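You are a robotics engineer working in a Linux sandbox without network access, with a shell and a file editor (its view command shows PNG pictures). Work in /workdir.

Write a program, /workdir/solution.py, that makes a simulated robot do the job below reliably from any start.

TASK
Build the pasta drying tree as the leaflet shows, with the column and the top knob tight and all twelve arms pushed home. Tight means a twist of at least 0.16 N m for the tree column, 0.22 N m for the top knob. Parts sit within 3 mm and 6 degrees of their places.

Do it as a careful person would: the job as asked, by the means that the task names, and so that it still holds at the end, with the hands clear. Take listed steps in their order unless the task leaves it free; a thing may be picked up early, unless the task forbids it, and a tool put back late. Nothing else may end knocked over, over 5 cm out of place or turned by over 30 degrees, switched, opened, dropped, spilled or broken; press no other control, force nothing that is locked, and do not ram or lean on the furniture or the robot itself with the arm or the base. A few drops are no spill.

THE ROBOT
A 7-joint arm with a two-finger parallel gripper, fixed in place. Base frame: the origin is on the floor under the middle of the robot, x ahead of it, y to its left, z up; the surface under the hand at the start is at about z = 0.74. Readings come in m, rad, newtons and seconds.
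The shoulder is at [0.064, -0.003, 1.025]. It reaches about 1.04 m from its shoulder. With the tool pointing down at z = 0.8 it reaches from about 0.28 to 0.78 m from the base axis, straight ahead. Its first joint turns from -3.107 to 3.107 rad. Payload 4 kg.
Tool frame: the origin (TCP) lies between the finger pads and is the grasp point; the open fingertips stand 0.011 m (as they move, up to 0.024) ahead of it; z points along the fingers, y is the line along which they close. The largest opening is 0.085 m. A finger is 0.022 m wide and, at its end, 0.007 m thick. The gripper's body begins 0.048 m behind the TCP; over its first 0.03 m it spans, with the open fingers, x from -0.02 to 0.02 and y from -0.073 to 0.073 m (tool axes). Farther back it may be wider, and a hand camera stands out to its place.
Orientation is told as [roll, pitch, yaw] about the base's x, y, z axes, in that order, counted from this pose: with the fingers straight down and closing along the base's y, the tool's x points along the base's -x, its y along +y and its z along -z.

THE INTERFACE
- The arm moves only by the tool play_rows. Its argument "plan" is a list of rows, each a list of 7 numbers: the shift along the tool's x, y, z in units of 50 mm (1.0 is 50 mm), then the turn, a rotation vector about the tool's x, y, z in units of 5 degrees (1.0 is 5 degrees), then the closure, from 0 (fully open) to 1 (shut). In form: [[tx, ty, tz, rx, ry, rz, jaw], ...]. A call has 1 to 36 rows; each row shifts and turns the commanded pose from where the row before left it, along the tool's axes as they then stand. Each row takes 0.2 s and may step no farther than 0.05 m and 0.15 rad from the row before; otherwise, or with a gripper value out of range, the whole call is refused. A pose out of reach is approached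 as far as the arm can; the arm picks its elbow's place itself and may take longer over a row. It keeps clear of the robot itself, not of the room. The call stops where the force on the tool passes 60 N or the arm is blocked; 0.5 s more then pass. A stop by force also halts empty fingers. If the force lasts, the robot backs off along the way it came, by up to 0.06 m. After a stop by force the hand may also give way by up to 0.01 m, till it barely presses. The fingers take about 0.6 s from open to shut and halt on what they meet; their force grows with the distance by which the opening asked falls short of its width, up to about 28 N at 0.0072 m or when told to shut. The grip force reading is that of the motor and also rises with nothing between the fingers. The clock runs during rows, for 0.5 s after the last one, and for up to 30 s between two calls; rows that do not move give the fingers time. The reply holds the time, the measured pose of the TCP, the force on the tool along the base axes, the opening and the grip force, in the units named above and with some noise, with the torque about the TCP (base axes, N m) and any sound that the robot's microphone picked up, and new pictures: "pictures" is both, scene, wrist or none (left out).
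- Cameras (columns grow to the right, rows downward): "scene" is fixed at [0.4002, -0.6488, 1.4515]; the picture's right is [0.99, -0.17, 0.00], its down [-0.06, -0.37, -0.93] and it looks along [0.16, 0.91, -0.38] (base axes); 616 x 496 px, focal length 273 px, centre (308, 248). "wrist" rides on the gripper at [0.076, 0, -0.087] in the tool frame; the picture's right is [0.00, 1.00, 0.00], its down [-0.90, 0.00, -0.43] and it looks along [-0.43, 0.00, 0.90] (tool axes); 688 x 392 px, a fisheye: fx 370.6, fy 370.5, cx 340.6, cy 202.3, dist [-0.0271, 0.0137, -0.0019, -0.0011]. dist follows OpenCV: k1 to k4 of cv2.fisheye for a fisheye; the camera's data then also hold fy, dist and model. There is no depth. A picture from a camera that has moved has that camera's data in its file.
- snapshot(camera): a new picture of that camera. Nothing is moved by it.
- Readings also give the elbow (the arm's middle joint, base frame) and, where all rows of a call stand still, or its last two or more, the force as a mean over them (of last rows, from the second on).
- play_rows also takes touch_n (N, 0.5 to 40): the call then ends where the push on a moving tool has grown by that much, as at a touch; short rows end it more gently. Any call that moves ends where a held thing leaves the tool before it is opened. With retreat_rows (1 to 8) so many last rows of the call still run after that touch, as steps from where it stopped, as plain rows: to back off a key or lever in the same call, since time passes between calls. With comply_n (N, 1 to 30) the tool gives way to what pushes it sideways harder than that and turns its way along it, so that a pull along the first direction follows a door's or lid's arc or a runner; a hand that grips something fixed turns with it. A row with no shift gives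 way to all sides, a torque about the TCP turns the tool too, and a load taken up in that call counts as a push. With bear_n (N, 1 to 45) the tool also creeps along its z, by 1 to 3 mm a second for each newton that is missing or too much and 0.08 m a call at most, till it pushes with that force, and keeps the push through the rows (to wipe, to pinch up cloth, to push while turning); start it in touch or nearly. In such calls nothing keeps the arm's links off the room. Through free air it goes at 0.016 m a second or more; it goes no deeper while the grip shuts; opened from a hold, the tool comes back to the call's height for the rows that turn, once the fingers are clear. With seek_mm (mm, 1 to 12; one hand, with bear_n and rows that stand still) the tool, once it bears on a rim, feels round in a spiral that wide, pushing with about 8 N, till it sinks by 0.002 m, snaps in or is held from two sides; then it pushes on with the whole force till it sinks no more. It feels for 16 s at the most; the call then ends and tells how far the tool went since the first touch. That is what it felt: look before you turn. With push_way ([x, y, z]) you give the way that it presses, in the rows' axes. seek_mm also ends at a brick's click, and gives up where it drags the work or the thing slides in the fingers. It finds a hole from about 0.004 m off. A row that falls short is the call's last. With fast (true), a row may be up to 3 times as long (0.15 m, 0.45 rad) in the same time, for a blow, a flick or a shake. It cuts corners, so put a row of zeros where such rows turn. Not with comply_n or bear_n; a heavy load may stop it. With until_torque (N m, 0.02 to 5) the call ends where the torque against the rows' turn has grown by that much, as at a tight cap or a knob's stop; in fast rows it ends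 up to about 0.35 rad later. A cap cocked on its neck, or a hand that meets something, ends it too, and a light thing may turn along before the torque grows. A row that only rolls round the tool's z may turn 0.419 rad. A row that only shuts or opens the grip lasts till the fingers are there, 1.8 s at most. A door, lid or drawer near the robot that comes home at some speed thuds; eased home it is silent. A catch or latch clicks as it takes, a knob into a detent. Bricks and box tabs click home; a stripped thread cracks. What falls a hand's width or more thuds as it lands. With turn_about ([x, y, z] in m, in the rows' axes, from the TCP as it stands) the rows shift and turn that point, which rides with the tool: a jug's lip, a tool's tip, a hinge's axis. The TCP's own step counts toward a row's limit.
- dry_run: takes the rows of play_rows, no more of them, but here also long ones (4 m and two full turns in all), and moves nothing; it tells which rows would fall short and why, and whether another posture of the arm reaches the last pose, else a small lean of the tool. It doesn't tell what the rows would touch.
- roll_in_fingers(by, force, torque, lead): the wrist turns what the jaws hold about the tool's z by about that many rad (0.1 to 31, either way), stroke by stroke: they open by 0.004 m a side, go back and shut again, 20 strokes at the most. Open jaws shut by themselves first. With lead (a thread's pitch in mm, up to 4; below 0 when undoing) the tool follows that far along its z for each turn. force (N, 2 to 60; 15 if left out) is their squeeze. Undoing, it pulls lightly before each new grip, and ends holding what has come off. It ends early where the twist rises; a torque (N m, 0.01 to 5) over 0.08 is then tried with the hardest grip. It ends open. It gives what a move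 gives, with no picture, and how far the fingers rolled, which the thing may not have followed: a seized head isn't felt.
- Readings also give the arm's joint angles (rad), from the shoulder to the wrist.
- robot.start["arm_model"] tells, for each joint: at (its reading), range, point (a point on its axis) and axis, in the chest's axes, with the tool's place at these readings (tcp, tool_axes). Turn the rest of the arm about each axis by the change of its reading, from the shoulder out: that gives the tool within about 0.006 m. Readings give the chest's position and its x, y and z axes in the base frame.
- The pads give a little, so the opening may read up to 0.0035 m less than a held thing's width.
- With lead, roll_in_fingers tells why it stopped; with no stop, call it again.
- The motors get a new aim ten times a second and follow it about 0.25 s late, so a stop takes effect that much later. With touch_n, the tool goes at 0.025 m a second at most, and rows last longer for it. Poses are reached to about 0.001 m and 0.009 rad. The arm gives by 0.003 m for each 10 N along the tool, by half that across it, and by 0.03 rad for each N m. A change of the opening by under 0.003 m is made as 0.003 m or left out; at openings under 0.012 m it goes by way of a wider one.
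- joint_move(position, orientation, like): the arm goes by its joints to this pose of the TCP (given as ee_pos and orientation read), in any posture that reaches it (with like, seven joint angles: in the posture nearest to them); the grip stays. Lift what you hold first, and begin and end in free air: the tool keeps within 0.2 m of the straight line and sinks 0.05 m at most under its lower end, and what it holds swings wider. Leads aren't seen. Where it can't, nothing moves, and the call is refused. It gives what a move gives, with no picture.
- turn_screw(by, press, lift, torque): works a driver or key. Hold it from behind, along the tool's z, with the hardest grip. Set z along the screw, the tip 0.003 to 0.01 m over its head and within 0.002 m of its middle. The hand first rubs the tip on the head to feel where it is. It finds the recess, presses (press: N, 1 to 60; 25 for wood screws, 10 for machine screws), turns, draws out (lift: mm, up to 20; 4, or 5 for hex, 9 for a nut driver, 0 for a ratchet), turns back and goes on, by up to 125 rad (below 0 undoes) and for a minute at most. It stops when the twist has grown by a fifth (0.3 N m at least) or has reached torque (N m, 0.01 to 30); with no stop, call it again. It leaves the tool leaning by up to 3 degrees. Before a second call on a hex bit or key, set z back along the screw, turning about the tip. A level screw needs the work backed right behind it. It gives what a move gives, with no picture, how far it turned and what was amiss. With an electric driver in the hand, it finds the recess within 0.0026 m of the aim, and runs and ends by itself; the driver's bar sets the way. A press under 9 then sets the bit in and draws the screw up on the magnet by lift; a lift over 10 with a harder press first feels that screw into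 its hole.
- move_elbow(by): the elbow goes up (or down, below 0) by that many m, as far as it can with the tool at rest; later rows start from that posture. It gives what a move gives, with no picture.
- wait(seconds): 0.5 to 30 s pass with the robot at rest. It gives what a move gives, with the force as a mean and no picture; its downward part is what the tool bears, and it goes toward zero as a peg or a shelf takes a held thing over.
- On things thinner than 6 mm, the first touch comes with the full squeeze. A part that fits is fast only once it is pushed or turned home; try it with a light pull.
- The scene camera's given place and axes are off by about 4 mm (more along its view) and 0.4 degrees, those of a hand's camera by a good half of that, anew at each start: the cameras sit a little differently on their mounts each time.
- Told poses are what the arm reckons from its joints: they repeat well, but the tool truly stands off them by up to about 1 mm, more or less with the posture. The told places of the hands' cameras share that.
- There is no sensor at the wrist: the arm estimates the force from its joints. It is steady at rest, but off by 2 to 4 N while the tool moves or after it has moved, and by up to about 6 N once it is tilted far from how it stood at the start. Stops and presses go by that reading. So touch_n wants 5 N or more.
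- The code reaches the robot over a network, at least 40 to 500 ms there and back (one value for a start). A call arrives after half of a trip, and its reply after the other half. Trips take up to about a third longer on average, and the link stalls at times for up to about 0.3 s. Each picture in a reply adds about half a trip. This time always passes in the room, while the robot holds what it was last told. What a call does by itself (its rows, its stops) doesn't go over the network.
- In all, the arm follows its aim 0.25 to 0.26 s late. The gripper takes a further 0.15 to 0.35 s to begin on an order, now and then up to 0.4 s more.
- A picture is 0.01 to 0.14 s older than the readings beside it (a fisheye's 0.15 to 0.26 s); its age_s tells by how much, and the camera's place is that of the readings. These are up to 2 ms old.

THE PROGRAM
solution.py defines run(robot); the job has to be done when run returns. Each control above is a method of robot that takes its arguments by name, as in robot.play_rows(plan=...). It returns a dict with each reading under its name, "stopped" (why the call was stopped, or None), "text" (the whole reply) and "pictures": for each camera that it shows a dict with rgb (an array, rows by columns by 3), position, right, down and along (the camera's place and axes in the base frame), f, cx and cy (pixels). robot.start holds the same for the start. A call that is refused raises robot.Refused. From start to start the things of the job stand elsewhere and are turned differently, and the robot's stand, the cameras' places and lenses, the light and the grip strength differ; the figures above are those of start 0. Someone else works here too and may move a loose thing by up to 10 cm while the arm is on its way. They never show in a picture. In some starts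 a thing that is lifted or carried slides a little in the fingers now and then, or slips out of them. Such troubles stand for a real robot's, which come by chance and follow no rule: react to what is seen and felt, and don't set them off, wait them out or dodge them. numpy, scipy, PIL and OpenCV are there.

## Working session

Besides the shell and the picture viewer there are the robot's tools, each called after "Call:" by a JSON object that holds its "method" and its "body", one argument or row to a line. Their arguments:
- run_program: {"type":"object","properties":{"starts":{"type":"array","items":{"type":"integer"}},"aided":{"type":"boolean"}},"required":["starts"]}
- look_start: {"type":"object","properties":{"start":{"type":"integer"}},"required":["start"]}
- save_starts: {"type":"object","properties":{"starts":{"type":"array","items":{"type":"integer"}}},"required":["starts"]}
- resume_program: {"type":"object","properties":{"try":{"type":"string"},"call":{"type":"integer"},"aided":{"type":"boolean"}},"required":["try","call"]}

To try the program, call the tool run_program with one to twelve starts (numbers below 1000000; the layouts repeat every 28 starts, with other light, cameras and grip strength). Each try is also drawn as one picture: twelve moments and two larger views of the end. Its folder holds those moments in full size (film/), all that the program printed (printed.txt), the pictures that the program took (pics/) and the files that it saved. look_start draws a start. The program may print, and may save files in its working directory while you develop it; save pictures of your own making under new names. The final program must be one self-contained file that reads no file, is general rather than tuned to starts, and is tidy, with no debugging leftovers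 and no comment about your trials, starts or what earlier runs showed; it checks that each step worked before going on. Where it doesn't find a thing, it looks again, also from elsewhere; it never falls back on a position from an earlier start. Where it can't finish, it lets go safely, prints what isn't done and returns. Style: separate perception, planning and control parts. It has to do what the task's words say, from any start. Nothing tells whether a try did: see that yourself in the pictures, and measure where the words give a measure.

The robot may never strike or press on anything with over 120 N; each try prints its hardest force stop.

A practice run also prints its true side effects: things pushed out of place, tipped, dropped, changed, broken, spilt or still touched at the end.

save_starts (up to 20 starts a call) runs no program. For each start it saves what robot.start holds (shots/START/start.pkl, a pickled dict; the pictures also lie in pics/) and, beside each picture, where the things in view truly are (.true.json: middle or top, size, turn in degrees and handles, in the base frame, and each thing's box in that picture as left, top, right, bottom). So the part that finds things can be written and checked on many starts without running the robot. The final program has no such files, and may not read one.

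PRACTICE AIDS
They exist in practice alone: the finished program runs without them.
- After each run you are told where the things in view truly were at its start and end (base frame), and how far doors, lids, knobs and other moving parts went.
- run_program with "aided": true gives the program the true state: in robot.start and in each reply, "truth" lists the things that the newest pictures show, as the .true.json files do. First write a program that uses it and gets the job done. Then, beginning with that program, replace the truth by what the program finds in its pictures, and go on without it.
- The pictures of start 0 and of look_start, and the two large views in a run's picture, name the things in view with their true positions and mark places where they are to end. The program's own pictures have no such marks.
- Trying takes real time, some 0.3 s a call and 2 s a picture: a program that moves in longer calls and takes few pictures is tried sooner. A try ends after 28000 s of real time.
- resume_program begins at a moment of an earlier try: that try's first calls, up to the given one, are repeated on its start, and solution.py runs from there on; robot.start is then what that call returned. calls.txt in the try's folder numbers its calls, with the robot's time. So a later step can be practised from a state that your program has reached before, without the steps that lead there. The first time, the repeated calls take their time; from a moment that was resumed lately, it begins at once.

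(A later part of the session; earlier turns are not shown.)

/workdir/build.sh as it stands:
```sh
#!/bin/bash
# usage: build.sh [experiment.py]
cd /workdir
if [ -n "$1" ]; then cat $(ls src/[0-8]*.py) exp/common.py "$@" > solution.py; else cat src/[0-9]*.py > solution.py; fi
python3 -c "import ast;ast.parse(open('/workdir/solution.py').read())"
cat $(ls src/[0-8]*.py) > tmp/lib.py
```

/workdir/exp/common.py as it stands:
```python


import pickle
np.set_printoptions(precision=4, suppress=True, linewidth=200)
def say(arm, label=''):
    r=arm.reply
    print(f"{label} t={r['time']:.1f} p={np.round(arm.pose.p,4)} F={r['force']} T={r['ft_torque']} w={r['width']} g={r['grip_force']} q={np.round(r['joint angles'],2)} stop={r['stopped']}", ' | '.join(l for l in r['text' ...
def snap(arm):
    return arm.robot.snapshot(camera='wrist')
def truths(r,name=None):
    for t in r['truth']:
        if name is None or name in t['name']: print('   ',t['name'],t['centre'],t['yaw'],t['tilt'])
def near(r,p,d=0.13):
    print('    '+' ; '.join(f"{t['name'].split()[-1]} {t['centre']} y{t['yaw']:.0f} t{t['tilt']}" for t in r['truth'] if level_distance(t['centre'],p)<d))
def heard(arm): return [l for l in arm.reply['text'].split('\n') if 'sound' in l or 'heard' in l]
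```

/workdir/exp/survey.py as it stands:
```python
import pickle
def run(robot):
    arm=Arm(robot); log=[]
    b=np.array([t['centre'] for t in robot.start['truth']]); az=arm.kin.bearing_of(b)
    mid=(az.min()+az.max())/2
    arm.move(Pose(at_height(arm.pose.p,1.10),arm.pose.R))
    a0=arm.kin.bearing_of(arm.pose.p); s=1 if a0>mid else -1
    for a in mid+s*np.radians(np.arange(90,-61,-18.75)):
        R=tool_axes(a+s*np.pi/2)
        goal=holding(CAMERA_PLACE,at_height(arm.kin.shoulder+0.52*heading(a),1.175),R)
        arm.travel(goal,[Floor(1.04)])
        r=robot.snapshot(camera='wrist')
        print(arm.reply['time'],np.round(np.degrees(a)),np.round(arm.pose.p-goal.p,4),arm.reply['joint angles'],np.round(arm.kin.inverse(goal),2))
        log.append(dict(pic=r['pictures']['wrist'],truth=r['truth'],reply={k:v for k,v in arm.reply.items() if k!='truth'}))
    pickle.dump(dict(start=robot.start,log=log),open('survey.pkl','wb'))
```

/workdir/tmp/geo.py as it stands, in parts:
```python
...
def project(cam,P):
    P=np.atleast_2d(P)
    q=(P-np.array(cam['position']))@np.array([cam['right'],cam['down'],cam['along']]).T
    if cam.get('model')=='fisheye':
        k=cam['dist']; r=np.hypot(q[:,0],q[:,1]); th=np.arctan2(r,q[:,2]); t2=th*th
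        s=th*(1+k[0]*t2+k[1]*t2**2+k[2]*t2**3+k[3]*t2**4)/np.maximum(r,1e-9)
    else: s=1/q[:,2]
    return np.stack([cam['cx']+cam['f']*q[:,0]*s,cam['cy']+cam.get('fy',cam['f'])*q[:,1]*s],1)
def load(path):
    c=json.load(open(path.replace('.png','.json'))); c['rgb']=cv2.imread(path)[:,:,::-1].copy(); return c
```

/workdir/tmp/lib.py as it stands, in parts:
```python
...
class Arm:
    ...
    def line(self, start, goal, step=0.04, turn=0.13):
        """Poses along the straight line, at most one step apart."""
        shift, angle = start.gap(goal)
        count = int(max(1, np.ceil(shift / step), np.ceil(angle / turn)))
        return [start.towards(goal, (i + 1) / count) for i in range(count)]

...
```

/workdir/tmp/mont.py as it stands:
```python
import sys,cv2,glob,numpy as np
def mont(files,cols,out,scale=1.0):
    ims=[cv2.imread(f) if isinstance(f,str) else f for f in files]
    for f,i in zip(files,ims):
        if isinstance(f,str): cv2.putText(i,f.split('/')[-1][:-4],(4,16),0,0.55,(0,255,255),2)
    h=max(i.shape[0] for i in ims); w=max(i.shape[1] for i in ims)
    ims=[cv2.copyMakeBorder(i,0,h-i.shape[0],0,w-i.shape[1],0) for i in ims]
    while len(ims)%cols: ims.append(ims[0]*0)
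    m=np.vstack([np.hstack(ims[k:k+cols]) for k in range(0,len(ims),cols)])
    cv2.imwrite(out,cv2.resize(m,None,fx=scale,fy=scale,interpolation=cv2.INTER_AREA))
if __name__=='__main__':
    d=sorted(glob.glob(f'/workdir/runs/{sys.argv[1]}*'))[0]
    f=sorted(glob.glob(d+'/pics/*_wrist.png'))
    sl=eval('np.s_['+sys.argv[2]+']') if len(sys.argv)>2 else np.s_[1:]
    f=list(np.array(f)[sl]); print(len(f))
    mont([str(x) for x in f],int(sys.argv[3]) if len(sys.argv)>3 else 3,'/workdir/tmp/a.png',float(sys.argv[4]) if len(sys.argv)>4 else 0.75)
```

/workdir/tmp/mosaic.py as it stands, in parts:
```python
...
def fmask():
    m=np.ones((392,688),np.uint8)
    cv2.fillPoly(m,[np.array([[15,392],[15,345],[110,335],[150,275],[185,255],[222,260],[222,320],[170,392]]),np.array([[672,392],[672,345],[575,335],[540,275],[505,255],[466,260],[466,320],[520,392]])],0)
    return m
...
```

View /workdir/tmp/a.png

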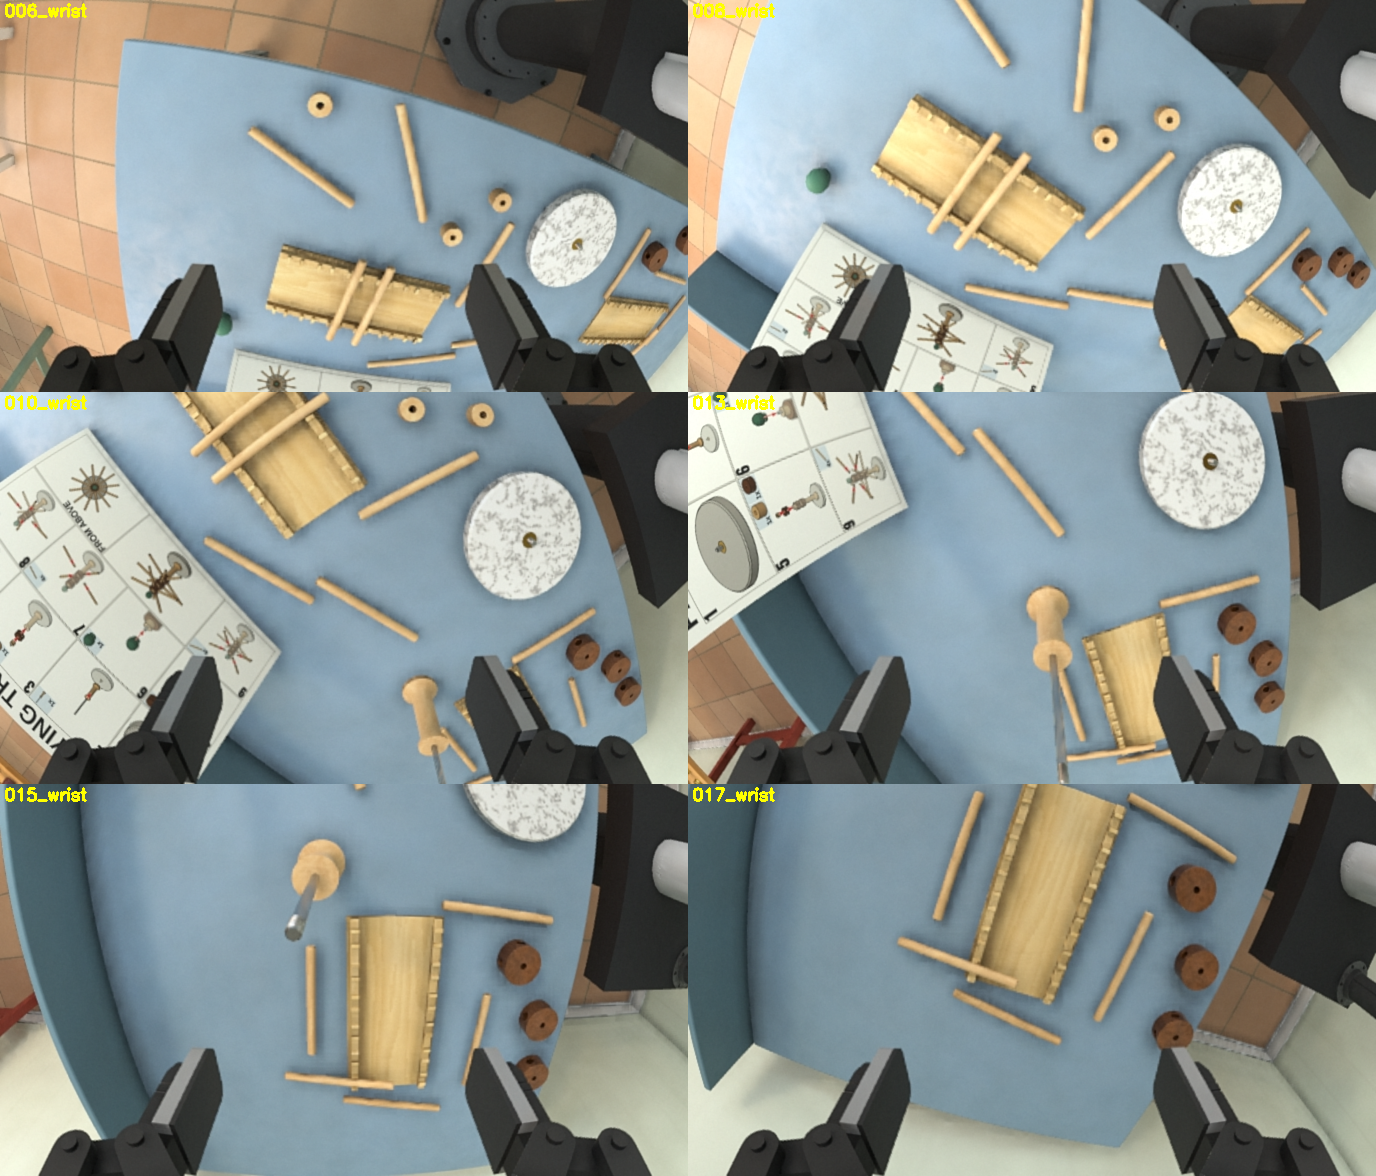

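```bash
cd /workdir && ls -la --time-style=full-iso runs/011_start*/printed.txt; ls shots/3 shots/3/pics; python3 -c "
import sys; sys.path.insert(0,'tmp')
from geo import *; from mont import mont
ims=[]
for s in range(14):
    d=pickle.load(open(f'shots/{s}/start.pkl','rb'))
    ims.append(d['pictures']['scene']['rgb'][...,::-1].copy())
    c=d['pictures']['scene']
    t=json.load(open(f'shots/{s}/pics/000_scene.true.json'))['things']
    b=[x for x in t if 'base' in x['name']]
    print(s,np.round(c['position'],2),d['ee_pos'],d['chest position'],b[0]['centre'] if b else None, b[0].get('foot_top_z') if b else None)
mont(ims[1:13],4,'tmp/a.png',0.62)
print(d['pictures']['wrist'].keys(), d.keys())
"
```

```text
-rw-r--r-- 1 agent agent 1118 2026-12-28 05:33:18.040932794 +0000 runs/011_start0/printed.txt
-rw-r--r-- 1 agent agent 1128 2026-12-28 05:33:09.076933196 +0000 runs/011_start1/printed.txt
-rw-r--r-- 1 agent agent 1127 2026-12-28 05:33:02.164933507 +0000 runs/011_start2/printed.txt
-rw-r--r-- 1 agent agent 1109 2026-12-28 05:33:00.897022815 +0000 runs/011_start3/printed.txt
-rw-r--r-- 1 agent agent 1132 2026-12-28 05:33:21.780932626 +0000 runs/011_start4/printed.txt
-rw-r--r-- 1 agent agent 1134 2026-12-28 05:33:22.836932578 +0000 runs/011_start5/printed.txt
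-rw-r--r-- 1 agent agent 1122 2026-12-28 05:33:07.008933289 +0000 runs/011_start6/printed.txt
shots/3:
pics
start.pkl

shots/3/pics:
000_scene.json
000_scene.png
000_scene.true.json
000_wrist.json
000_wrist.png
000_wrist.true.json
0 [ 0.4  -0.65  1.45] [0.2868, 0.3282, 1.0042] [-0.0002, -0.0001, 1.0248] [0.437, 0.291, 0.759] [0.74, 0.778]
1 [0.4  0.5  1.45] [0.3401, -0.2467, 0.9924] [-0.0, 0.0, 1.0248] [0.571, 0.033, 0.759] [0.74, 0.778]
2 [0.4  0.5  1.29] [0.3284, -0.3217, 1.0596] [0.0001, 0.0001, 1.0248] [0.357, -0.083, 0.759] [0.74, 0.778]
3 [0.4  0.65 1.45] [0.2709, 0.3715, 0.9973] [0.0, -0.0001, 1.0247] [0.424, 0.325, 0.759] [0.74, 0.778]
4 [0.05 0.5  1.29] [0.3175, -0.3326, 1.0673] [0.0001, -0.0001, 1.0249] [0.578, 0.048, 0.759] [0.74, 0.778]
5 [0.05 0.65 1.29] [0.4178, -0.3124, 0.9933] [-0.0001, -0.0, 1.0248] [0.447, 0.065, 0.759] [0.74, 0.778]
6 [ 0.05 -0.65  1.45] [0.4759, 0.2098, 1.0286] [-0.0001, 0.0, 1.0249] [0.455, 0.07, 0.759] [0.74, 0.778]
7 [0.4  0.65 1.45] [0.348, 0.2348, 1.0741] [0.0, -0.0002, 1.0248] [0.449, 0.265, 0.759] [0.74, 0.778]
8 [ 0.05 -0.65  1.29] [0.5265, 0.1354, 1.0922] [-0.0, 0.0001, 1.0248] [0.465, -0.126, 0.759] [0.74, 0.778]
9 [0.05 0.5  1.45] [0.5318, 0.0692, 1.0143] [-0.0, 0.0, 1.0249] [0.477, 0.426, 0.759] [0.74, 0.778]
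10 [ 0.05 -0.65  1.45] [0.4244, 0.2779, 1.0719] [-0.0001, -0.0001, 1.0248] [0.542, 0.094, 0.759] [0.74, 0.778]
11 [0.22 0.5  1.45] [0.139, 0.4062, 0.988] [0.0, 0.0001, 1.0248] [0.378, 0.407, 0.759] [0.74, 0.778]
12 [0.4  0.5  1.45] [0.3003, 0.3482, 1.0058] [-0.0001, 0.0, 1.0247] [0.334, 0.255, 0.759] [0.74, 0.778]
13 [0.4  0.5  1.29] [0.2583, 0.3808, 1.0585] [-0.0001, 0.0001, 1.0249] [0.375, 0.314, 0.759] [0.74, 0.778]
dict_keys(['position', 'right', 'down', 'along', 'f', 'cx', 'cy', 'fy', 'dist', 'model', 'age_s', 'rgb']) dict_keys(['stopped', 'text', 'time', 'ee_pos', 'orientation', 'force', 'ft_torque', 'width', 'grip_force', 'joint angles', 'elbow', 'chest position', 'chest axes', 'pictures', 'arm_model'])
```

View /workdir/tmp/a.png

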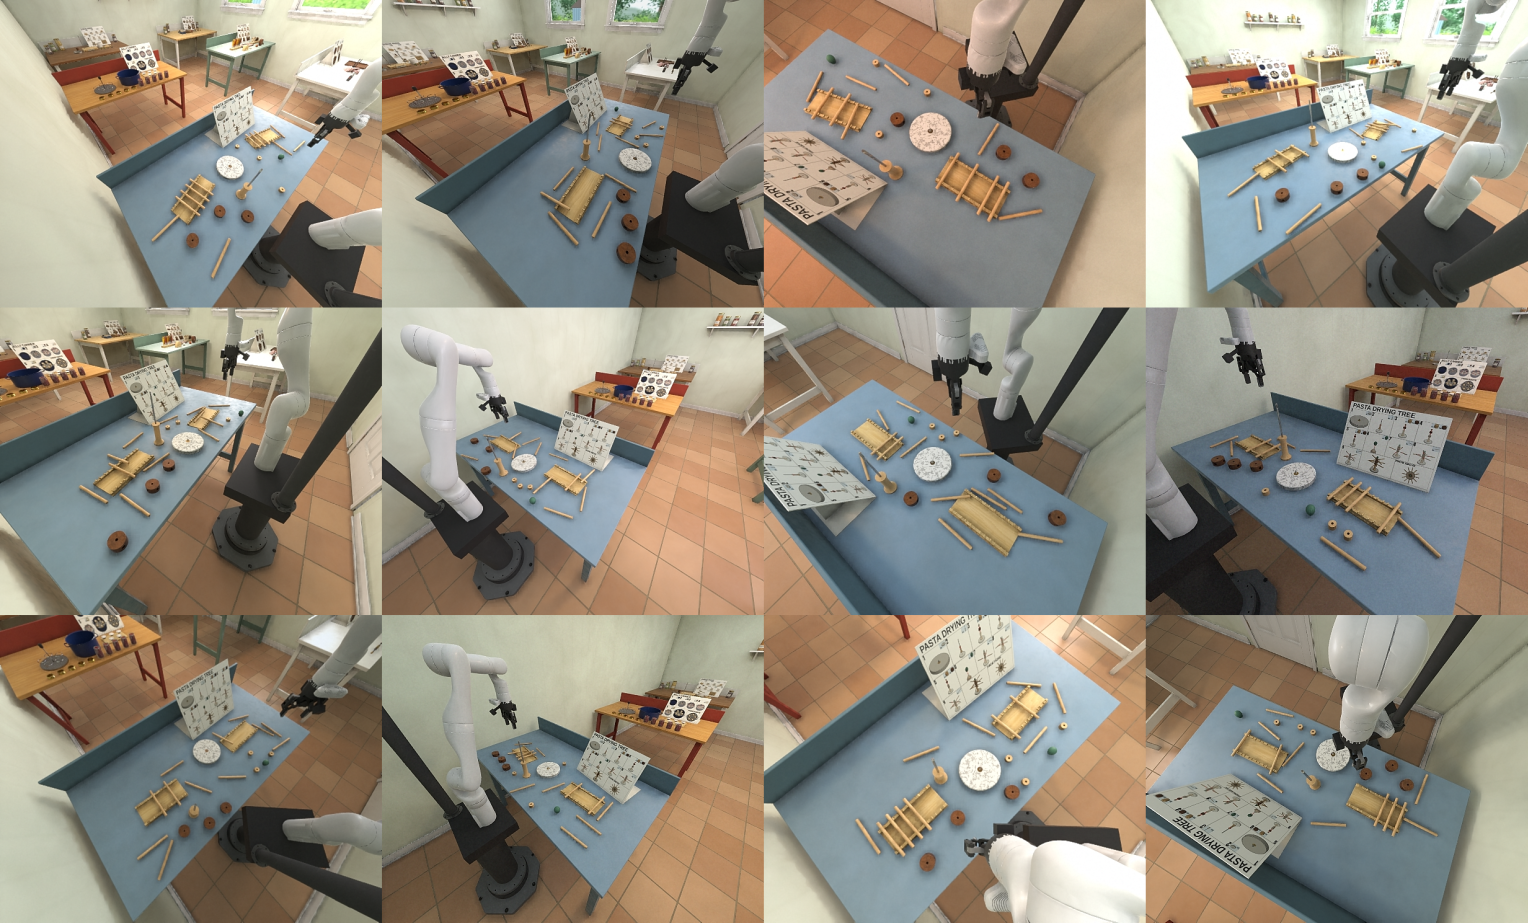

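```bash
cd /workdir && ./build.sh exp/survey.py
```

```text
(no output)
```

Call:
{"method": "run_program", "body": {
  "starts": [7,8,9,10,11,12,13],
  "aided": true
}}

```text
start 7: the program ran to its end; ended at 33 s after 20 calls; force stops 0; side effects: none; picture: runs/038_start7/film.png
truly, at the start (base frame, m): marble base middle [0.449, 0.265, 0.759], turned -45.0 degrees; arm hub middle [-0.007, 0.561, 0.754], turned -31.0 degrees; tree spacer middle [0.438, 0.047, 0.75], turned -92.0 degrees; drying arm middle [0.079, 0.619, 0.749], turned -16.0 degrees; drying arm middle [0.235, 0.45, 0.746], turned 140.0 degrees; drying arm middle [0.387, 0.431, 0.75], turned -2.0 degrees; drying arm middle [0.243, 0.238, 0.746], turned 176.0 degrees; arm hub middle [0.192, 0.357, 0.754], turned 24.0 degrees; tree spacer middle [0.396, 0.124, 0.75], turned 140.0 degrees; drying arm middle [0.387, 0.564, 0.746], turned 132.0 degrees; drying arm middle [0.172, 0.466, 0.746], turned 134.0 degrees; drying arm middle [0.638, 0.161, 0.762], turned 45.0 degrees; drying arm middle [0.668, 0.131, 0.762], turned 45.0 degrees; arm hub middle [0.546, 0.415, 0.754], turned 157.0 degrees; tree spacer middle [0.321, 0.107, 0.75], turned -134.0 degrees; drying arm middle [0.561, -0.112, 0.746], turned 142.0 degrees
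truly, at the end (base frame, m): marble base middle [0.449, 0.265, 0.759], turned -45.0 degrees; arm hub middle [-0.007, 0.561, 0.754], turned -31.0 degrees; tree spacer middle [0.438, 0.047, 0.75], turned -92.0 degrees; drying arm middle [0.079, 0.619, 0.749], turned -16.0 degrees; drying arm middle [0.235, 0.45, 0.746], turned 140.0 degrees; drying arm middle [0.387, 0.431, 0.75], turned -2.0 degrees; drying arm middle [0.243, 0.238, 0.746], turned 176.0 degrees; arm hub middle [0.192, 0.357, 0.754], turned 24.0 degrees; tree spacer middle [0.396, 0.124, 0.75], turned 140.0 degrees; drying arm middle [0.387, 0.564, 0.746], turned 132.0 degrees; drying arm middle [0.172, 0.466, 0.746], turned 134.0 degrees; drying arm middle [0.638, 0.161, 0.762], turned 45.0 degrees; drying arm middle [0.668, 0.131, 0.762], turned 45.0 degrees; arm hub middle [0.546, 0.415, 0.754], turned 157.0 degrees; tree spacer middle [0.321, 0.107, 0.75], turned -134.0 degrees; drying arm middle [0.561, -0.112, 0.746], turned 142.0 degrees
11.4 -48.0 [ 0.0006 -0.0003 -0.0002] [-0.257, 0.623, 0.941, 1.035, -0.497, 1.691, -1.37] [-0.69  0.53  1.02 -0.    1.6  -1.72]
14.0 -29.0 [ 0.0004  0.0005 -0.0001] [0.056, 0.607, 0.883, 1.04, -0.457, 1.672, -1.396] [-0.36  0.53  1.02 -0.    1.6  -1.72]
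16.6 -10.0 [0.0001 0.0001 0.0001] [0.356, 0.592, 0.819, 1.038, -0.421, 1.66, -1.422] [-0.04  0.53  1.02 -0.    1.6  -1.72]
19.2 8.0 [-0.0009  0.0003  0.0002] [0.644, 0.571, 0.716, 1.04, -0.36, 1.642, -1.466] [ 0.29  0.53  1.02 -0.    1.6  -1.72]
21.8 27.0 [-0.001  -0.0001  0.0001] [0.941, 0.557, 0.642, 1.042, -0.318, 1.63, -1.489] [ 0.62  0.53  1.02 -0.    1.6  -1.72]
24.4 46.0 [-0.0017 -0.0003 -0.0003] [1.216, 0.543, 0.531, 1.04, -0.26, 1.618, -1.531] [ 0.95  0.53  1.02 -0.    1.6  -1.72]
27.0 65.0 [-0.0019 -0.0009 -0.0009] [1.506, 0.534, 0.452, 1.04, -0.22, 1.609, -1.56] [ 1.27  0.53  1.02 -0.    1.6  -1.72]
29.7 83.0 [-0.0014 -0.0021 -0.001 ] [1.686, 0.518, 0.164, 1.035, -0.08, 1.593, -1.66] [ 1.6   0.53  1.02 -0.    1.6  -1.72]
32.2 102.0 [-0.0012 -0.0019 -0.0008] [1.714, 0.559, -0.44, 1.016, 0.232, 1.611, -1.871] [ 1.93  0.53  1.02 -0.    1.6  -1.72]

start 8: the program ran to its end; ended at 21 s after 19 calls; force stops 0; side effects: none; picture: runs/038_start8/film.png
truly, at the start (base frame, m): marble base middle [0.465, -0.126, 0.759], turned 15.0 degrees; arm hub middle [0.401, 0.072, 0.754], turned -91.0 degrees; tree spacer middle [0.358, -0.408, 0.75], turned 129.0 degrees; drying arm middle [0.419, 0.328, 0.746], turned -118.0 degrees; drying arm middle [0.436, 0.429, 0.746], turned -1.0 degrees; drying arm middle [0.633, 0.136, 0.746], turned -94.0 degrees; drying arm middle [0.515, 0.213, 0.762], turned 0.0 degrees; arm hub middle [0.316, 0.255, 0.754], turned -56.0 degrees; tree spacer middle [0.358, -0.471, 0.75], turned 42.0 degrees; drying arm middle [0.673, -0.05, 0.746], turned 126.0 degrees; drying arm middle [0.515, 0.128, 0.762], turned 0.0 degrees; drying arm middle [0.509, -0.334, 0.762], turned -4.0 degrees; drying arm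 middle [0.506, -0.377, 0.762], turned -4.0 degrees; arm hub middle [0.348, 0.169, 0.754], turned 95.0 degrees; tree spacer middle [0.323, -0.101, 0.75], turned 68.0 degrees; drying arm middle [0.503, -0.421, 0.762], turned -4.0 degrees
truly, at the end (base frame, m): marble base middle [0.465, -0.126, 0.759], turned 15.0 degrees; arm hub middle [0.401, 0.072, 0.754], turned -91.0 degrees; tree spacer middle [0.358, -0.408, 0.75], turned 129.0 degrees; drying arm middle [0.419, 0.328, 0.746], turned -118.0 degrees; drying arm middle [0.436, 0.429, 0.746], turned -1.0 degrees; drying arm middle [0.515, 0.213, 0.762], turned 0.0 degrees; arm hub middle [0.316, 0.255, 0.754], turned -56.0 degrees; tree spacer middle [0.358, -0.471, 0.75], turned 42.0 degrees; drying arm middle [0.515, 0.128, 0.762], turned 0.0 degrees; drying arm middle [0.509, -0.334, 0.762], turned -4.0 degrees; drying arm middle [0.506, -0.377, 0.762], turned -4.0 degrees; arm hub middle [0.348, 0.169, 0.754], turned 95.0 degrees; tree spacer middle [0.323, -0.101, 0.75], turned 68.0 degrees; drying arm middle [0.503, -0.421, 0.762], turned -4.0 degrees; drying arm middle [0.49, -0.646, 0.749], turned -110.0 degrees; drying arm middle [0.303, -0.485, 0.746], turned 90.0 degrees
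4.5 86.0 [-0.0004 -0.0002  0.0004] [1.028, 0.607, -0.688, 0.998, 0.375, 1.644, 1.47] [ 1.35  0.53  1.02 -0.    1.6   1.72]
6.5 67.0 [-0.     -0.0005 -0.0001] [0.728, 0.592, -0.611, 1.004, 0.326, 1.63, 1.504] [ 1.02  0.53  1.02 -0.    1.6   1.72]
8.4 48.0 [-0.     -0.0005 -0.0004] [0.436, 0.576, -0.527, 1.005, 0.276, 1.621, 1.529] [ 0.69  0.53  1.02 -0.    1.6   1.72]
10.6 29.0 [-0.0006 -0.0007 -0.0004] [0.147, 0.562, -0.44, 1.009, 0.229, 1.613, 1.566] [ 0.37  0.53  1.02 -0.    1.6   1.72]
12.6 11.0 [-0.0005 -0.0008 -0.0003] [-0.138, 0.55, -0.347, 1.011, 0.178, 1.607, 1.597] [ 0.04  0.53  1.02 -0.    1.6   1.72]
14.6 -8.0 [-0.0005 -0.0014 -0.0006] [-0.421, 0.541, -0.253, 1.012, 0.127, 1.602, 1.635] [-0.29  0.53  1.02 -0.    1.6   1.72]
16.6 -27.0 [-0.0002 -0.0009  0.0002] [-0.698, 0.536, -0.154, 1.009, 0.079, 1.604, 1.667] [-0.62  0.53  1.02 -0.    1.6   1.72]
18.6 -46.0 [-0.0006 -0.0006 -0.0004] [-0.974, 0.531, -0.054, 1.012, 0.028, 1.602, 1.702] [-0.94  0.53  1.02 -0.    1.6   1.72]
20.6 -64.0 [-0.0007 -0.0006  0.0001] [-1.251, 0.529, 0.047, 1.011, -0.026, 1.607, 1.738] [-1.27  0.53  1.02 -0.    1.6   1.72]

start 9: the program ran to its end; ended at 33 s after 20 calls; force stops 0; side effects: none; picture: runs/038_start9/film.png
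truly, at the start (base frame, m): marble base middle [0.477, 0.426, 0.759], turned 120.0 degrees; arm hub middle [0.145, 0.325, 0.754], turned -18.0 degrees; tree spacer middle [0.482, 0.029, 0.75], turned -76.0 degrees; drying arm middle [-0.05, 0.671, 0.746], turned -50.0 degrees; drying arm middle [0.205, 0.611, 0.762], turned -139.0 degrees; drying arm middle [0.149, 0.676, 0.762], turned 41.0 degrees; drying arm middle [0.249, 0.471, 0.746], turned -109.0 degrees; arm hub middle [0.026, 0.53, 0.754], turned -53.0 degrees; tree spacer middle [0.37, 0.134, 0.75], turned 63.0 degrees; drying arm middle [-0.093, 0.605, 0.746], turned 165.0 degrees; drying arm middle [0.355, 0.626, 0.746], turned 131.0 degrees; drying arm middle [0.578, 0.327, 0.761], turned -130.0 degrees; drying arm middle [0.674, 0.048, 0.746], turned -125.0 degrees; arm hub middle [0.068, 0.41, 0.754], turned -133.0 degrees; tree spacer middle [0.482, 0.155, 0.75], turned -66.0 degrees; drying arm middle [0.319, 0.278, 0.746], turned 95.0 degrees
truly, at the end (base frame, m): marble base middle [0.477, 0.426, 0.759], turned 120.0 degrees; arm hub middle [0.145, 0.325, 0.754], turned -18.0 degrees; tree spacer middle [0.482, 0.029, 0.75], turned -76.0 degrees; drying arm middle [-0.05, 0.671, 0.746], turned -50.0 degrees; drying arm middle [0.205, 0.611, 0.762], turned -139.0 degrees; drying arm middle [0.149, 0.676, 0.762], turned 41.0 degrees; drying arm middle [0.249, 0.471, 0.746], turned -109.0 degrees; arm hub middle [0.026, 0.53, 0.754], turned -53.0 degrees; tree spacer middle [0.37, 0.134, 0.75], turned 63.0 degrees; drying arm middle [-0.093, 0.605, 0.746], turned 165.0 degrees; drying arm middle [0.355, 0.626, 0.746], turned 131.0 degrees; drying arm middle [0.578, 0.327, 0.761], turned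 -130.0 degrees; drying arm middle [0.674, 0.048, 0.746], turned -125.0 degrees; arm hub middle [0.068, 0.41, 0.754], turned -133.0 degrees; tree spacer middle [0.482, 0.155, 0.75], turned -66.0 degrees; drying arm middle [0.319, 0.278, 0.746], turned 95.0 degrees
11.7 -36.0 [ 0.0003 -0.0009 -0.0006] [-0.346, 0.529, 0.283, 1.025, -0.148, 1.606, -1.611] [-0.48  0.53  1.02 -0.    1.6  -1.72]
14.2 -17.0 [ 0.0001 -0.0001  0.0008] [-0.059, 0.524, 0.192, 1.023, -0.096, 1.6, -1.646] [-0.15  0.53  1.02 -0.    1.6  -1.72]
16.9 2.0 [-0.0006  0.0005  0.0009] [0.202, 0.522, 0.063, 1.021, -0.031, 1.599, -1.695] [ 0.17  0.53  1.02 -0.    1.6  -1.72]
19.4 20.0 [-0.0013 -0.0005  0.0007] [0.482, 0.522, -0.03, 1.021, 0.016, 1.597, -1.723] [ 0.5   0.53  1.02 -0.    1.6  -1.72]
21.9 39.0 [-0.002  -0.0003  0.0014] [0.764, 0.524, -0.122, 1.021, 0.063, 1.597, -1.752] [ 0.83  0.53  1.02 -0.    1.6  -1.72]
24.6 58.0 [-0.0014 -0.0013  0.001 ] [1.028, 0.534, -0.248, 1.019, 0.126, 1.599, -1.799] [ 1.15  0.53  1.02 -0.    1.6  -1.72]
27.1 77.0 [-0.002  -0.0021  0.0001] [1.321, 0.543, -0.328, 1.019, 0.173, 1.602, -1.834] [ 1.48  0.53  1.02 -0.    1.6  -1.72]
29.7 95.0 [-0.0027 -0.0023  0.    ] [1.613, 0.555, -0.408, 1.014, 0.215, 1.611, -1.859] [ 1.81  0.53  1.02 -0.    1.6  -1.72]
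32.2 114.0 [-0.0021 -0.0036 -0.0006] [1.77, 0.634, -0.824, 1.009, 0.457, 1.658, -2.018] [ 2.14  0.53  1.02 -0.    1.6  -1.72]

start 10: the program ran to its end; ended at 20 s after 19 calls; force stops 0; side effects: none; picture: runs/038_start10/film.png
truly, at the start (base frame, m): marble base middle [0.542, 0.094, 0.759], turned 173.0 degrees; arm hub middle [0.355, 0.57, 0.754], turned -58.0 degrees; tree spacer middle [0.342, 0.228, 0.75], turned -140.0 degrees; drying arm middle [0.647, 0.342, 0.746], turned 81.0 degrees; drying arm middle [0.495, 0.456, 0.761], turned 167.0 degrees; drying arm middle [0.616, 0.573, 0.746], turned -34.0 degrees; drying arm middle [0.528, 0.388, 0.762], turned -6.0 degrees; arm hub middle [0.356, 0.453, 0.754], turned -30.0 degrees; tree spacer middle [0.676, 0.067, 0.75], turned -147.0 degrees; drying arm middle [0.523, 0.347, 0.762], turned -6.0 degrees; drying arm middle [0.31, 0.064, 0.746], turned -18.0 degrees; drying arm middle [0.544, -0.414, 0.746], turned -177.0 degrees; drying arm middle [0.522, -0.19, 0.762], turned 3.0 degrees; arm hub middle [0.335, 0.336, 0.754], turned -39.0 degrees; tree spacer middle [0.273, -0.096, 0.75], turned -149.0 degrees; drying arm middle [0.457, -0.071, 0.746], turned 165.0 degrees
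truly, at the end (base frame, m): marble base middle [0.542, 0.094, 0.759], turned 173.0 degrees; arm hub middle [0.355, 0.57, 0.754], turned -58.0 degrees; tree spacer middle [0.342, 0.228, 0.75], turned -140.0 degrees; drying arm middle [0.647, 0.342, 0.746], turned 81.0 degrees; drying arm middle [0.495, 0.456, 0.761], turned 167.0 degrees; drying arm middle [0.616, 0.573, 0.746], turned -34.0 degrees; drying arm middle [0.528, 0.388, 0.762], turned -6.0 degrees; arm hub middle [0.356, 0.453, 0.754], turned -30.0 degrees; tree spacer middle [0.676, 0.067, 0.75], turned -147.0 degrees; drying arm middle [0.523, 0.347, 0.762], turned -6.0 degrees; drying arm middle [0.31, 0.064, 0.746], turned -18.0 degrees; drying arm middle [0.544, -0.414, 0.746], turned -177.0 degrees; drying arm middle [0.522, -0.19, 0.762], turned 3.0 degrees; arm hub middle [0.335, 0.336, 0.754], turned -39.0 degrees; tree spacer middle [0.273, -0.096, 0.75], turned -149.0 degrees; drying arm middle [0.457, -0.071, 0.746], turned 165.0 degrees
4.8 101.0 [-0.0006 -0.0002  0.0002] [1.445, 0.553, -0.349, 1.004, 0.178, 1.614, 1.599] [ 1.62  0.53  1.02 -0.    1.6   1.72]
6.7 82.0 [0.0001 0.0001 0.0009] [1.169, 0.541, -0.234, 1.007, 0.117, 1.607, 1.637] [ 1.29  0.53  1.02 -0.    1.6   1.72]
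8.6 64.0 [ 0.     -0.0003  0.0003] [0.881, 0.534, -0.159, 1.011, 0.08, 1.604, 1.665] [ 0.96  0.53  1.02 -0.    1.6   1.72]
10.5 45.0 [ 0.0003 -0.0003  0.0001] [0.614, 0.529, -0.038, 1.014, 0.019, 1.602, 1.709] [ 0.64  0.53  1.02 -0.    1.6   1.72]
12.4 26.0 [ 0.0004 -0.0007  0.0001] [0.346, 0.527, 0.08, 1.014, -0.04, 1.604, 1.752] [ 0.31  0.53  1.02 -0.    1.6   1.72]
14.5 7.0 [ 0.0006 -0.0002  0.0005] [0.058, 0.524, 0.155, 1.021, -0.08, 1.599, 1.775] [-0.02  0.53  1.02 -0.    1.6   1.72]
16.5 -11.0 [ 0.0005 -0.0003 -0.0002] [-0.215, 0.529, 0.267, 1.021, -0.138, 1.607, 1.819] [-0.34  0.53  1.02 -0.    1.6   1.72]
18.4 -30.0 [ 0.0011 -0.0001 -0.0001] [-0.48, 0.538, 0.384, 1.021, -0.194, 1.616, 1.85] [-0.67  0.53  1.02 -0.    1.6   1.72]
20.3 -49.0 [ 0.0002 -0.0009  0.0001] [-0.773, 0.546, 0.459, 1.019, -0.23, 1.625, 1.878] [-1.    0.53  1.02 -0.    1.6   1.72]

start 11: the program ran to its end; ended at 23 s after 19 calls; force stops 0; side effects: none; picture: runs/038_start11/film.png
truly, at the start (base frame, m): marble base middle [0.378, 0.407, 0.759], turned -45.0 degrees; arm hub middle [0.029, 0.598, 0.754], turned -159.0 degrees; tree spacer middle [0.583, 0.042, 0.75], turned -69.0 degrees; drying arm middle [0.105, 0.74, 0.762], turned 45.0 degrees; drying arm middle [0.135, 0.71, 0.762], turned 45.0 degrees; drying arm middle [0.166, 0.68, 0.762], turned 45.0 degrees; drying arm middle [0.197, 0.648, 0.762], turned 45.0 degrees; arm hub middle [0.187, 0.492, 0.754], turned 97.0 degrees; tree spacer middle [0.334, 0.222, 0.75], turned 97.0 degrees; drying arm middle [0.11, 0.834, 0.746], turned -139.0 degrees; drying arm middle [0.443, 0.652, 0.746], turned -66.0 degrees; drying arm middle [0.569, 0.295, 0.762], turned 49.0 degrees; drying arm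 middle [0.571, 0.409, 0.746], turned -118.0 degrees; arm hub middle [0.29, 0.28, 0.754], turned -141.0 degrees; tree spacer middle [0.43, 0.286, 0.75], turned 36.0 degrees; drying arm middle [0.519, 0.164, 0.746], turned 139.0 degrees
truly, at the end (base frame, m): marble base middle [0.378, 0.407, 0.759], turned -45.0 degrees; arm hub middle [0.029, 0.598, 0.754], turned -159.0 degrees; tree spacer middle [0.583, 0.042, 0.75], turned -69.0 degrees; drying arm middle [0.105, 0.74, 0.762], turned 45.0 degrees; drying arm middle [0.135, 0.71, 0.762], turned 45.0 degrees; drying arm middle [0.166, 0.68, 0.762], turned 45.0 degrees; drying arm middle [0.197, 0.648, 0.762], turned 45.0 degrees; arm hub middle [0.187, 0.492, 0.754], turned 97.0 degrees; tree spacer middle [0.334, 0.222, 0.75], turned 97.0 degrees; drying arm middle [0.11, 0.834, 0.746], turned -139.0 degrees; drying arm middle [0.443, 0.652, 0.746], turned -66.0 degrees; drying arm middle [0.569, 0.295, 0.762], turned 49.0 degrees; drying arm middle [0.571, 0.409, 0.746], turned -118.0 degrees; arm hub middle [0.29, 0.28, 0.754], turned -141.0 degrees; tree spacer middle [0.43, 0.286, 0.75], turned 36.0 degrees; drying arm middle [0.519, 0.164, 0.746], turned 139.0 degrees
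4.7 139.0 [ 0.0002 -0.0003  0.0004] [1.857, 0.689, -0.984, 0.988, 0.562, 1.707, 1.356] [ 2.28  0.53  1.02 -0.    1.6   1.72]
7.0 120.0 [0.001  0.0006 0.0005] [1.545, 0.67, -0.922, 0.988, 0.518, 1.689, 1.388] [ 1.95  0.53  1.02 -0.    1.6   1.72]
9.2 101.0 [ 0.0005  0.0005 -0.0001] [1.236, 0.658, -0.874, 0.99, 0.489, 1.681, 1.403] [ 1.62  0.53  1.02 -0.    1.6   1.72]
11.4 83.0 [ 0.0002 -0.0005  0.0001] [0.929, 0.635, -0.803, 0.998, 0.44, 1.662, 1.433] [ 1.3   0.53  1.02 -0.    1.6   1.72]
13.7 64.0 [ 0.0003 -0.0002 -0.0001] [0.614, 0.627, -0.763, 0.995, 0.414, 1.656, 1.449] [ 0.97  0.53  1.02 -0.    1.6   1.72]
15.9 45.0 [ 0.0005 -0.0001 -0.0002] [0.318, 0.604, -0.682, 1.005, 0.367, 1.634, 1.473] [ 0.64  0.53  1.02 -0.    1.6   1.72]
18.1 26.0 [ 0.0006 -0.0004 -0.0003] [0.026, 0.592, -0.597, 1.0, 0.316, 1.63, 1.513] [ 0.31  0.53  1.02 -0.    1.6   1.72]
20.4 8.0 [ 0.0002 -0.0008 -0.0005] [-0.262, 0.572, -0.504, 1.005, 0.264, 1.618, 1.545] [-0.01  0.53  1.02 -0.    1.6   1.72]
22.8 -11.0 [-0.0002 -0.0006 -0.0002] [-0.559, 0.564, -0.436, 1.004, 0.225, 1.616, 1.567] [-0.34  0.53  1.02 -0.    1.6   1.72]

start 12: the program ran to its end; ended at 23 s after 19 calls; force stops 0; side effects: none; picture: runs/038_start12/film.png
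truly, at the start (base frame, m): marble base middle [0.334, 0.255, 0.759], turned 28.0 degrees; arm hub middle [0.051, 0.512, 0.754], turned -70.0 degrees; tree spacer middle [0.449, 0.05, 0.75], turned -153.0 degrees; drying arm middle [0.15, 0.639, 0.762], turned 43.0 degrees; drying arm middle [0.18, 0.607, 0.762], turned 43.0 degrees; drying arm middle [0.209, 0.576, 0.762], turned 43.0 degrees; drying arm middle [0.073, 0.702, 0.749], turned -45.0 degrees; arm hub middle [0.08, 0.402, 0.754], turned -78.0 degrees; tree spacer middle [0.394, 0.102, 0.75], turned -110.0 degrees; drying arm middle [-0.013, 0.553, 0.746], turned 43.0 degrees; drying arm middle [0.459, 0.559, 0.746], turned -22.0 degrees; drying arm middle [0.612, 0.013, 0.746], turned -59.0 degrees; drying arm middle [0.608, 0.188, 0.763], turned -125.0 degrees; arm hub middle [0.216, 0.399, 0.754], turned -118.0 degrees; tree spacer middle [0.561, -0.017, 0.75], turned -43.0 degrees; drying arm middle [0.668, 0.289, 0.746], turned -54.0 degrees
truly, at the end (base frame, m): marble base middle [0.334, 0.255, 0.759], turned 28.0 degrees; arm hub middle [0.051, 0.512, 0.754], turned -70.0 degrees; tree spacer middle [0.449, 0.05, 0.75], turned -153.0 degrees; drying arm middle [0.15, 0.639, 0.762], turned 43.0 degrees; drying arm middle [0.18, 0.607, 0.762], turned 43.0 degrees; drying arm middle [0.209, 0.576, 0.762], turned 43.0 degrees; drying arm middle [0.073, 0.702, 0.749], turned -45.0 degrees; arm hub middle [0.08, 0.402, 0.754], turned -78.0 degrees; tree spacer middle [0.394, 0.102, 0.75], turned -110.0 degrees; drying arm middle [-0.013, 0.553, 0.746], turned 43.0 degrees; drying arm middle [0.459, 0.559, 0.746], turned -22.0 degrees; drying arm middle [0.612, 0.013, 0.746], turned -59.0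 degrees; drying arm middle [0.608, 0.188, 0.763], turned -125.0 degrees; arm hub middle [0.216, 0.399, 0.754], turned -118.0 degrees; tree spacer middle [0.561, -0.017, 0.75], turned -43.0 degrees; drying arm middle [0.668, 0.289, 0.746], turned -54.0 degrees
5.6 138.0 [-0.0007  0.0001 -0.0004] [1.848, 0.681, -0.962, 0.991, 0.55, 1.696, 1.367] [ 2.26  0.53  1.02 -0.    1.6   1.72]
7.7 119.0 [ 0.0007  0.0005 -0.0002] [1.538, 0.661, -0.897, 0.993, 0.504, 1.682, 1.393] [ 1.93  0.53  1.02 -0.    1.6   1.72]
9.8 100.0 [0.0006 0.0008 0.0003] [1.232, 0.642, -0.827, 0.995, 0.459, 1.667, 1.422] [ 1.61  0.53  1.02 -0.    1.6   1.72]
11.9 82.0 [ 0.0004  0.0002 -0.0006] [0.92, 0.632, -0.784, 0.998, 0.433, 1.658, 1.433] [ 1.28  0.53  1.02 -0.    1.6   1.72]
14.2 63.0 [ 0.0003  0.0005 -0.0005] [0.62, 0.616, -0.709, 0.997, 0.384, 1.646, 1.47] [ 0.95  0.53  1.02 -0.    1.6   1.72]
16.3 44.0 [ 0.0005 -0.0002 -0.0006] [0.325, 0.599, -0.627, 0.997, 0.333, 1.637, 1.497] [ 0.62  0.53  1.02 -0.    1.6   1.72]
18.6 25.0 [-0.0003 -0.0001 -0.0004] [0.031, 0.579, -0.541, 1.004, 0.281, 1.623, 1.529] [ 0.3   0.53  1.02 -0.    1.6   1.72]
20.7 7.0 [ 0.0004 -0.0007 -0.0007] [-0.265, 0.574, -0.482, 1.0, 0.255, 1.623, 1.55] [-0.03  0.53  1.02 -0.    1.6   1.72]
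22.9 -12.0 [ 0.0001 -0.0003  0.    ] [-0.55, 0.557, -0.386, 1.007, 0.201, 1.611, 1.585] [-0.36  0.53  1.02 -0.    1.6   1.72]

start 13: the program ran to its end; ended at 23 s after 19 calls; force stops 0; side effects: none; picture: runs/038_start13/film.png
truly, at the start (base frame, m): marble base middle [0.375, 0.314, 0.759], turned 41.0 degrees; arm hub middle [0.124, 0.429, 0.754], turned -143.0 degrees; tree spacer middle [0.217, 0.346, 0.75], turned -58.0 degrees; drying arm middle [0.087, 0.816, 0.749], turned -95.0 degrees; drying arm middle [0.13, 0.699, 0.762], turned 48.0 degrees; drying arm middle [0.162, 0.67, 0.762], turned 48.0 degrees; drying arm middle [-0.043, 0.684, 0.746], turned -43.0 degrees; arm hub middle [0.412, 0.537, 0.754], turned 74.0 degrees; tree spacer middle [0.266, 0.227, 0.75], turned -99.0 degrees; drying arm middle [0.226, 0.613, 0.762], turned 48.0 degrees; drying arm middle [0.319, 0.594, 0.746], turned -118.0 degrees; drying arm middle [0.445, 0.108, 0.746], turned -43.0 degrees; drying arm middle [0.571, 0.185, 0.762], turned 48.0 degrees; arm hub middle [0.253, 0.457, 0.754], turned 37.0 degrees; tree spacer middle [0.317, 0.187, 0.75], turned 73.0 degrees; drying arm middle [0.456, 0.395, 0.746], turned -43.0 degrees
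truly, at the end (base frame, m): marble base middle [0.375, 0.314, 0.759], turned 41.0 degrees; arm hub middle [0.124, 0.429, 0.754], turned -143.0 degrees; tree spacer middle [0.217, 0.346, 0.75], turned -58.0 degrees; drying arm middle [0.087, 0.816, 0.749], turned -95.0 degrees; drying arm middle [0.13, 0.699, 0.762], turned 48.0 degrees; drying arm middle [0.162, 0.67, 0.762], turned 48.0 degrees; drying arm middle [-0.043, 0.684, 0.746], turned -43.0 degrees; arm hub middle [0.412, 0.537, 0.754], turned 74.0 degrees; tree spacer middle [0.266, 0.227, 0.75], turned -99.0 degrees; drying arm middle [0.226, 0.613, 0.762], turned 48.0 degrees; drying arm middle [0.319, 0.594, 0.746], turned -118.0 degrees; drying arm middle [0.445, 0.108, 0.746], turned -43.0 degrees; drying arm middle [0.571, 0.185, 0.762], turned 48.0 degrees; arm hub middle [0.253, 0.457, 0.754], turned 37.0 degrees; tree spacer middle [0.317, 0.187, 0.75], turned 73.0 degrees; drying arm middle [0.456, 0.395, 0.746], turned -43.0 degrees
5.1 147.0 [ 0.0013  0.002  -0.0006] [1.962, 0.747, -1.157, 0.986, 0.688, 1.754, 1.283] [ 2.42  0.53  1.02 -0.    1.6   1.72]
7.2 128.0 [ 0.0034  0.0012 -0.0004] [1.63, 0.721, -1.107, 1.004, 0.641, 1.721, 1.309] [ 2.1   0.53  1.02 -0.    1.6   1.72]
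9.4 110.0 [0.0034 0.0012 0.    ] [1.321, 0.714, -1.066, 0.988, 0.618, 1.723, 1.326] [ 1.77  0.53  1.02 -0.    1.6   1.72]
11.6 91.0 [ 0.0034 -0.0001 -0.0001] [1.002, 0.703, -1.03, 0.99, 0.592, 1.714, 1.34] [ 1.44  0.53  1.02 -0.    1.6   1.72]
13.7 72.0 [ 0.0038 -0.0012 -0.0003] [0.684, 0.691, -0.99, 0.99, 0.564, 1.703, 1.356] [ 1.11  0.53  1.02 -0.    1.6   1.72]
15.8 53.0 [ 0.0031 -0.0018  0.0002] [0.368, 0.677, -0.951, 0.99, 0.539, 1.693, 1.375] [ 0.79  0.53  1.02 -0.    1.6   1.72]
18.0 35.0 [ 0.0023 -0.0028 -0.0003] [0.065, 0.658, -0.876, 0.991, 0.489, 1.677, 1.403] [ 0.46  0.53  1.02 -0.    1.6   1.72]
20.3 16.0 [ 0.0013 -0.0027  0.0004] [-0.244, 0.642, -0.824, 0.991, 0.456, 1.669, 1.422] [ 0.13  0.53  1.02 -0.    1.6   1.72]
22.4 -3.0 [ 0.0001 -0.0024  0.0004] [-0.553, 0.628, -0.768, 0.993, 0.417, 1.656, 1.449] [-0.2   0.53  1.02 -0.    1.6   1.72]
```

```bash
cd /workdir && cat > tmp/data.py <<'EOF'
import pickle,glob,numpy as np,sys
sys.path.insert(0,'/workdir/tmp')
from geo import *
from mont import mont
def survey(s):
    d=pickle.load(open(glob.glob(f'/workdir/runs/0[13][18]_start{s}/survey.pkl')[0],'rb'))
    things=[]
    for l in d['log']+[d['start']]:
        for t in l['truth']:
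            if not any(np.linalg.norm(np.subtract(t['centre'],u['centre']))<0.004 for u in things): things.append(t)
    return d,things
EOF
python3 - <<'EOF'
import sys; sys.path.insert(0,'/workdir/tmp')
from data import *
np.set_printoptions(precision=2,suppress=True,linewidth=200)
for s in range(14):
    d,th=survey(s)
    if s==0: print(th[3])
    out={}
    for l in d['log']:
        c=l['pic']
        for t in th:
            k=t['name'].split()[-1]; p=np.array(t['centre'])
            off={'arm':[0,0,0.005],'hub':[0.015,0,0.014],'spacer':[0.009,0,0.01],'base':[0.04,0,0.005]}[k]
            for kk,q in ((k,p+off),)+((('table',p+[-0.11,0,-0.019]),('table',p+[0,0.11,-0.019])) if k=='base' else ()):
                uv=project(c,q)[0]
                if 60<uv[0]<630 and 5<uv[1]<240:
                    u,v=np.round(uv).astype(int)
                    out.setdefault(kk,[]).append(c['rgb'][v-1:v+2,u-1:u+2].reshape(-1,3).mean(0))
    print(s,sum('arm' in t['name'].split()[-1] for t in th),' '.join(f"{k} {np.median(v,0).astype(int)}" for k,v in sorted(out.items())), np.percentile(np.array(out['arm'])[:,0],[10,90]))
EOF
```

```text
{'name': 'drying arm', 'centre': [0.196, 0.773, 0.746], 'size': [0.16, 0.012, 0.012], 'yaw': 34.0, 'tilt': 0, 'foot_top_z': [0.74, 0.752]}
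0 9 arm [188 151 107] base [207 200 188] hub [104  66  41] spacer [205 165 114] table [111 132 142] [154.27 217.76]
1 9 arm [234 189 132] base [246 245 243] hub [133  81  53] spacer [254 234 181] table [141 159 173] [206.51 254.98]
2 9 arm [226 186 130] base [220 222 212] hub [114  76  48] spacer [234 202 145] table [118 140 152] [197.76 245.93]
3 9 arm [227 192 143] base [198 198 197] hub [114  76  51] spacer [220 187 142] table [112 136 156] [207.8  240.91]
4 9 arm [204 161 117] base [207 199 186] hub [107  70  43] spacer [220 179 130] table [109 128 137] [178.9  242.22]
5 9 arm [215 173 116] base [218 210 192] hub [112  73  45] spacer [230 181 118] table [111 129 134] [191.09 235.33]
6 9 arm [215 187 142] base [231 240 240] hub [106  74  50] spacer [225 199 148] table [120 146 163] [194.84 225.04]
7 9 arm [228 188 136] base [214 214 207] hub [131  87  55] spacer [240 200 147] table [128 159 177] [209.86 252.21]
8 9 arm [176 134  91] base [196 181 171] hub [93 55 34] spacer [181 138  94] table [ 95 105 115] [161.64 197.8 ]
9 9 arm [206 166 112] base [233 224 204] hub [104  67  42] spacer [241 192 126] table [114 131 137] [198.02 240.62]
10 9 arm [174 142  98] base [208 201 186] hub [102  66  41] spacer [198 162 113] table [119 135 142] [153.38 219.48]
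11 9 arm [234 191 132] base [244 238 220] hub [140  88  55] spacer [253 218 152] table [153 170 177] [179.73 253.  ]
12 9 arm [181 156 114] base [221 226 215] hub [98 68 43] spacer [210 179 125] table [ 97 120 133] [141.89 219.17]
13 9 arm [211 173 118] base [216 208 194] hub [117  75  45] spacer [203 167 120] table [107 123 131] [202.71 233.16]
```

```bash
cd /workdir && python3 - <<'EOF'
import sys; sys.path.insert(0,'/workdir/tmp')
from data import *
from mosaic import fmask
ims=[]
for s in (1,2,5,6,8,11):
    d,th=survey(s)
    px=np.vstack([cv2.GaussianBlur(l['pic']['rgb'],(0,0),0.8)[fmask()>0] for l in d['log'][1:]]).astype(float)+1
    a=np.log(px[:,0]/px[:,2]); b=np.log(px[:,1])-0.5*np.log(px[:,0]*px[:,2])
    m=(a<-0.05)&(px[:,1]>70)
    a0,b0=np.median(a[m]),np.median(b[m]); print(s,a0,b0,np.median(px[m],0))
    a-=a0;b-=b0
    ia=np.clip(((a+0.4)*280).astype(int),0,559); ib=np.clip(((0.5-b)*560).astype(int),0,399)
    n=np.zeros((400,560)); np.add.at(n,(ib,ia),1)
    col=np.zeros((400,560,3)); np.add.at(col,(ib,ia),px)
    n=cv2.GaussianBlur(n,(0,0),1); col=cv2.GaussianBlur(col,(0,0),1)/np.maximum(n,1e-6)[...,None]
    al=np.clip(np.log1p(n)/4,0,1)[...,None]
    im=(col*al+ (1-al)*np.array([40,0,60]))[...,::-1].astype(np.uint8).copy()
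    for x in np.arange(0,1.6,0.25): cv2.line(im,(int((x+0.4)*280),390),(int((x+0.4)*280),399),(255,255,255)); cv2.putText(im,f'{x}',(int((x+0.4)*280),388),0,0.35,(255,255,255))
    for y in np.arange(-0.1,0.5,0.1): cv2.putText(im,f'{y:.1f}',(0,int((0.5-y)*560)),0,0.35,(255,255,255))
    ims.append(im)
mont(ims,3,'tmp/a.png',0.9)
EOF
```

```text
1 -0.20136975176464905 0.017200713358666242 [152. 171. 187.]
2 -0.2427964892156036 0.040935517316841974 [135. 160. 172.]
5 -0.16467709281424578 0.04740844022191659 [128. 146. 151.]
6 -0.3101549283038396 0.042972102748298546 [129. 157. 175.]
8 -0.17934092865581686 0.005213991316764144 [103. 114. 123.]
11 -0.15057285847937432 0.03489321355950459 [155. 173. 180.]
```

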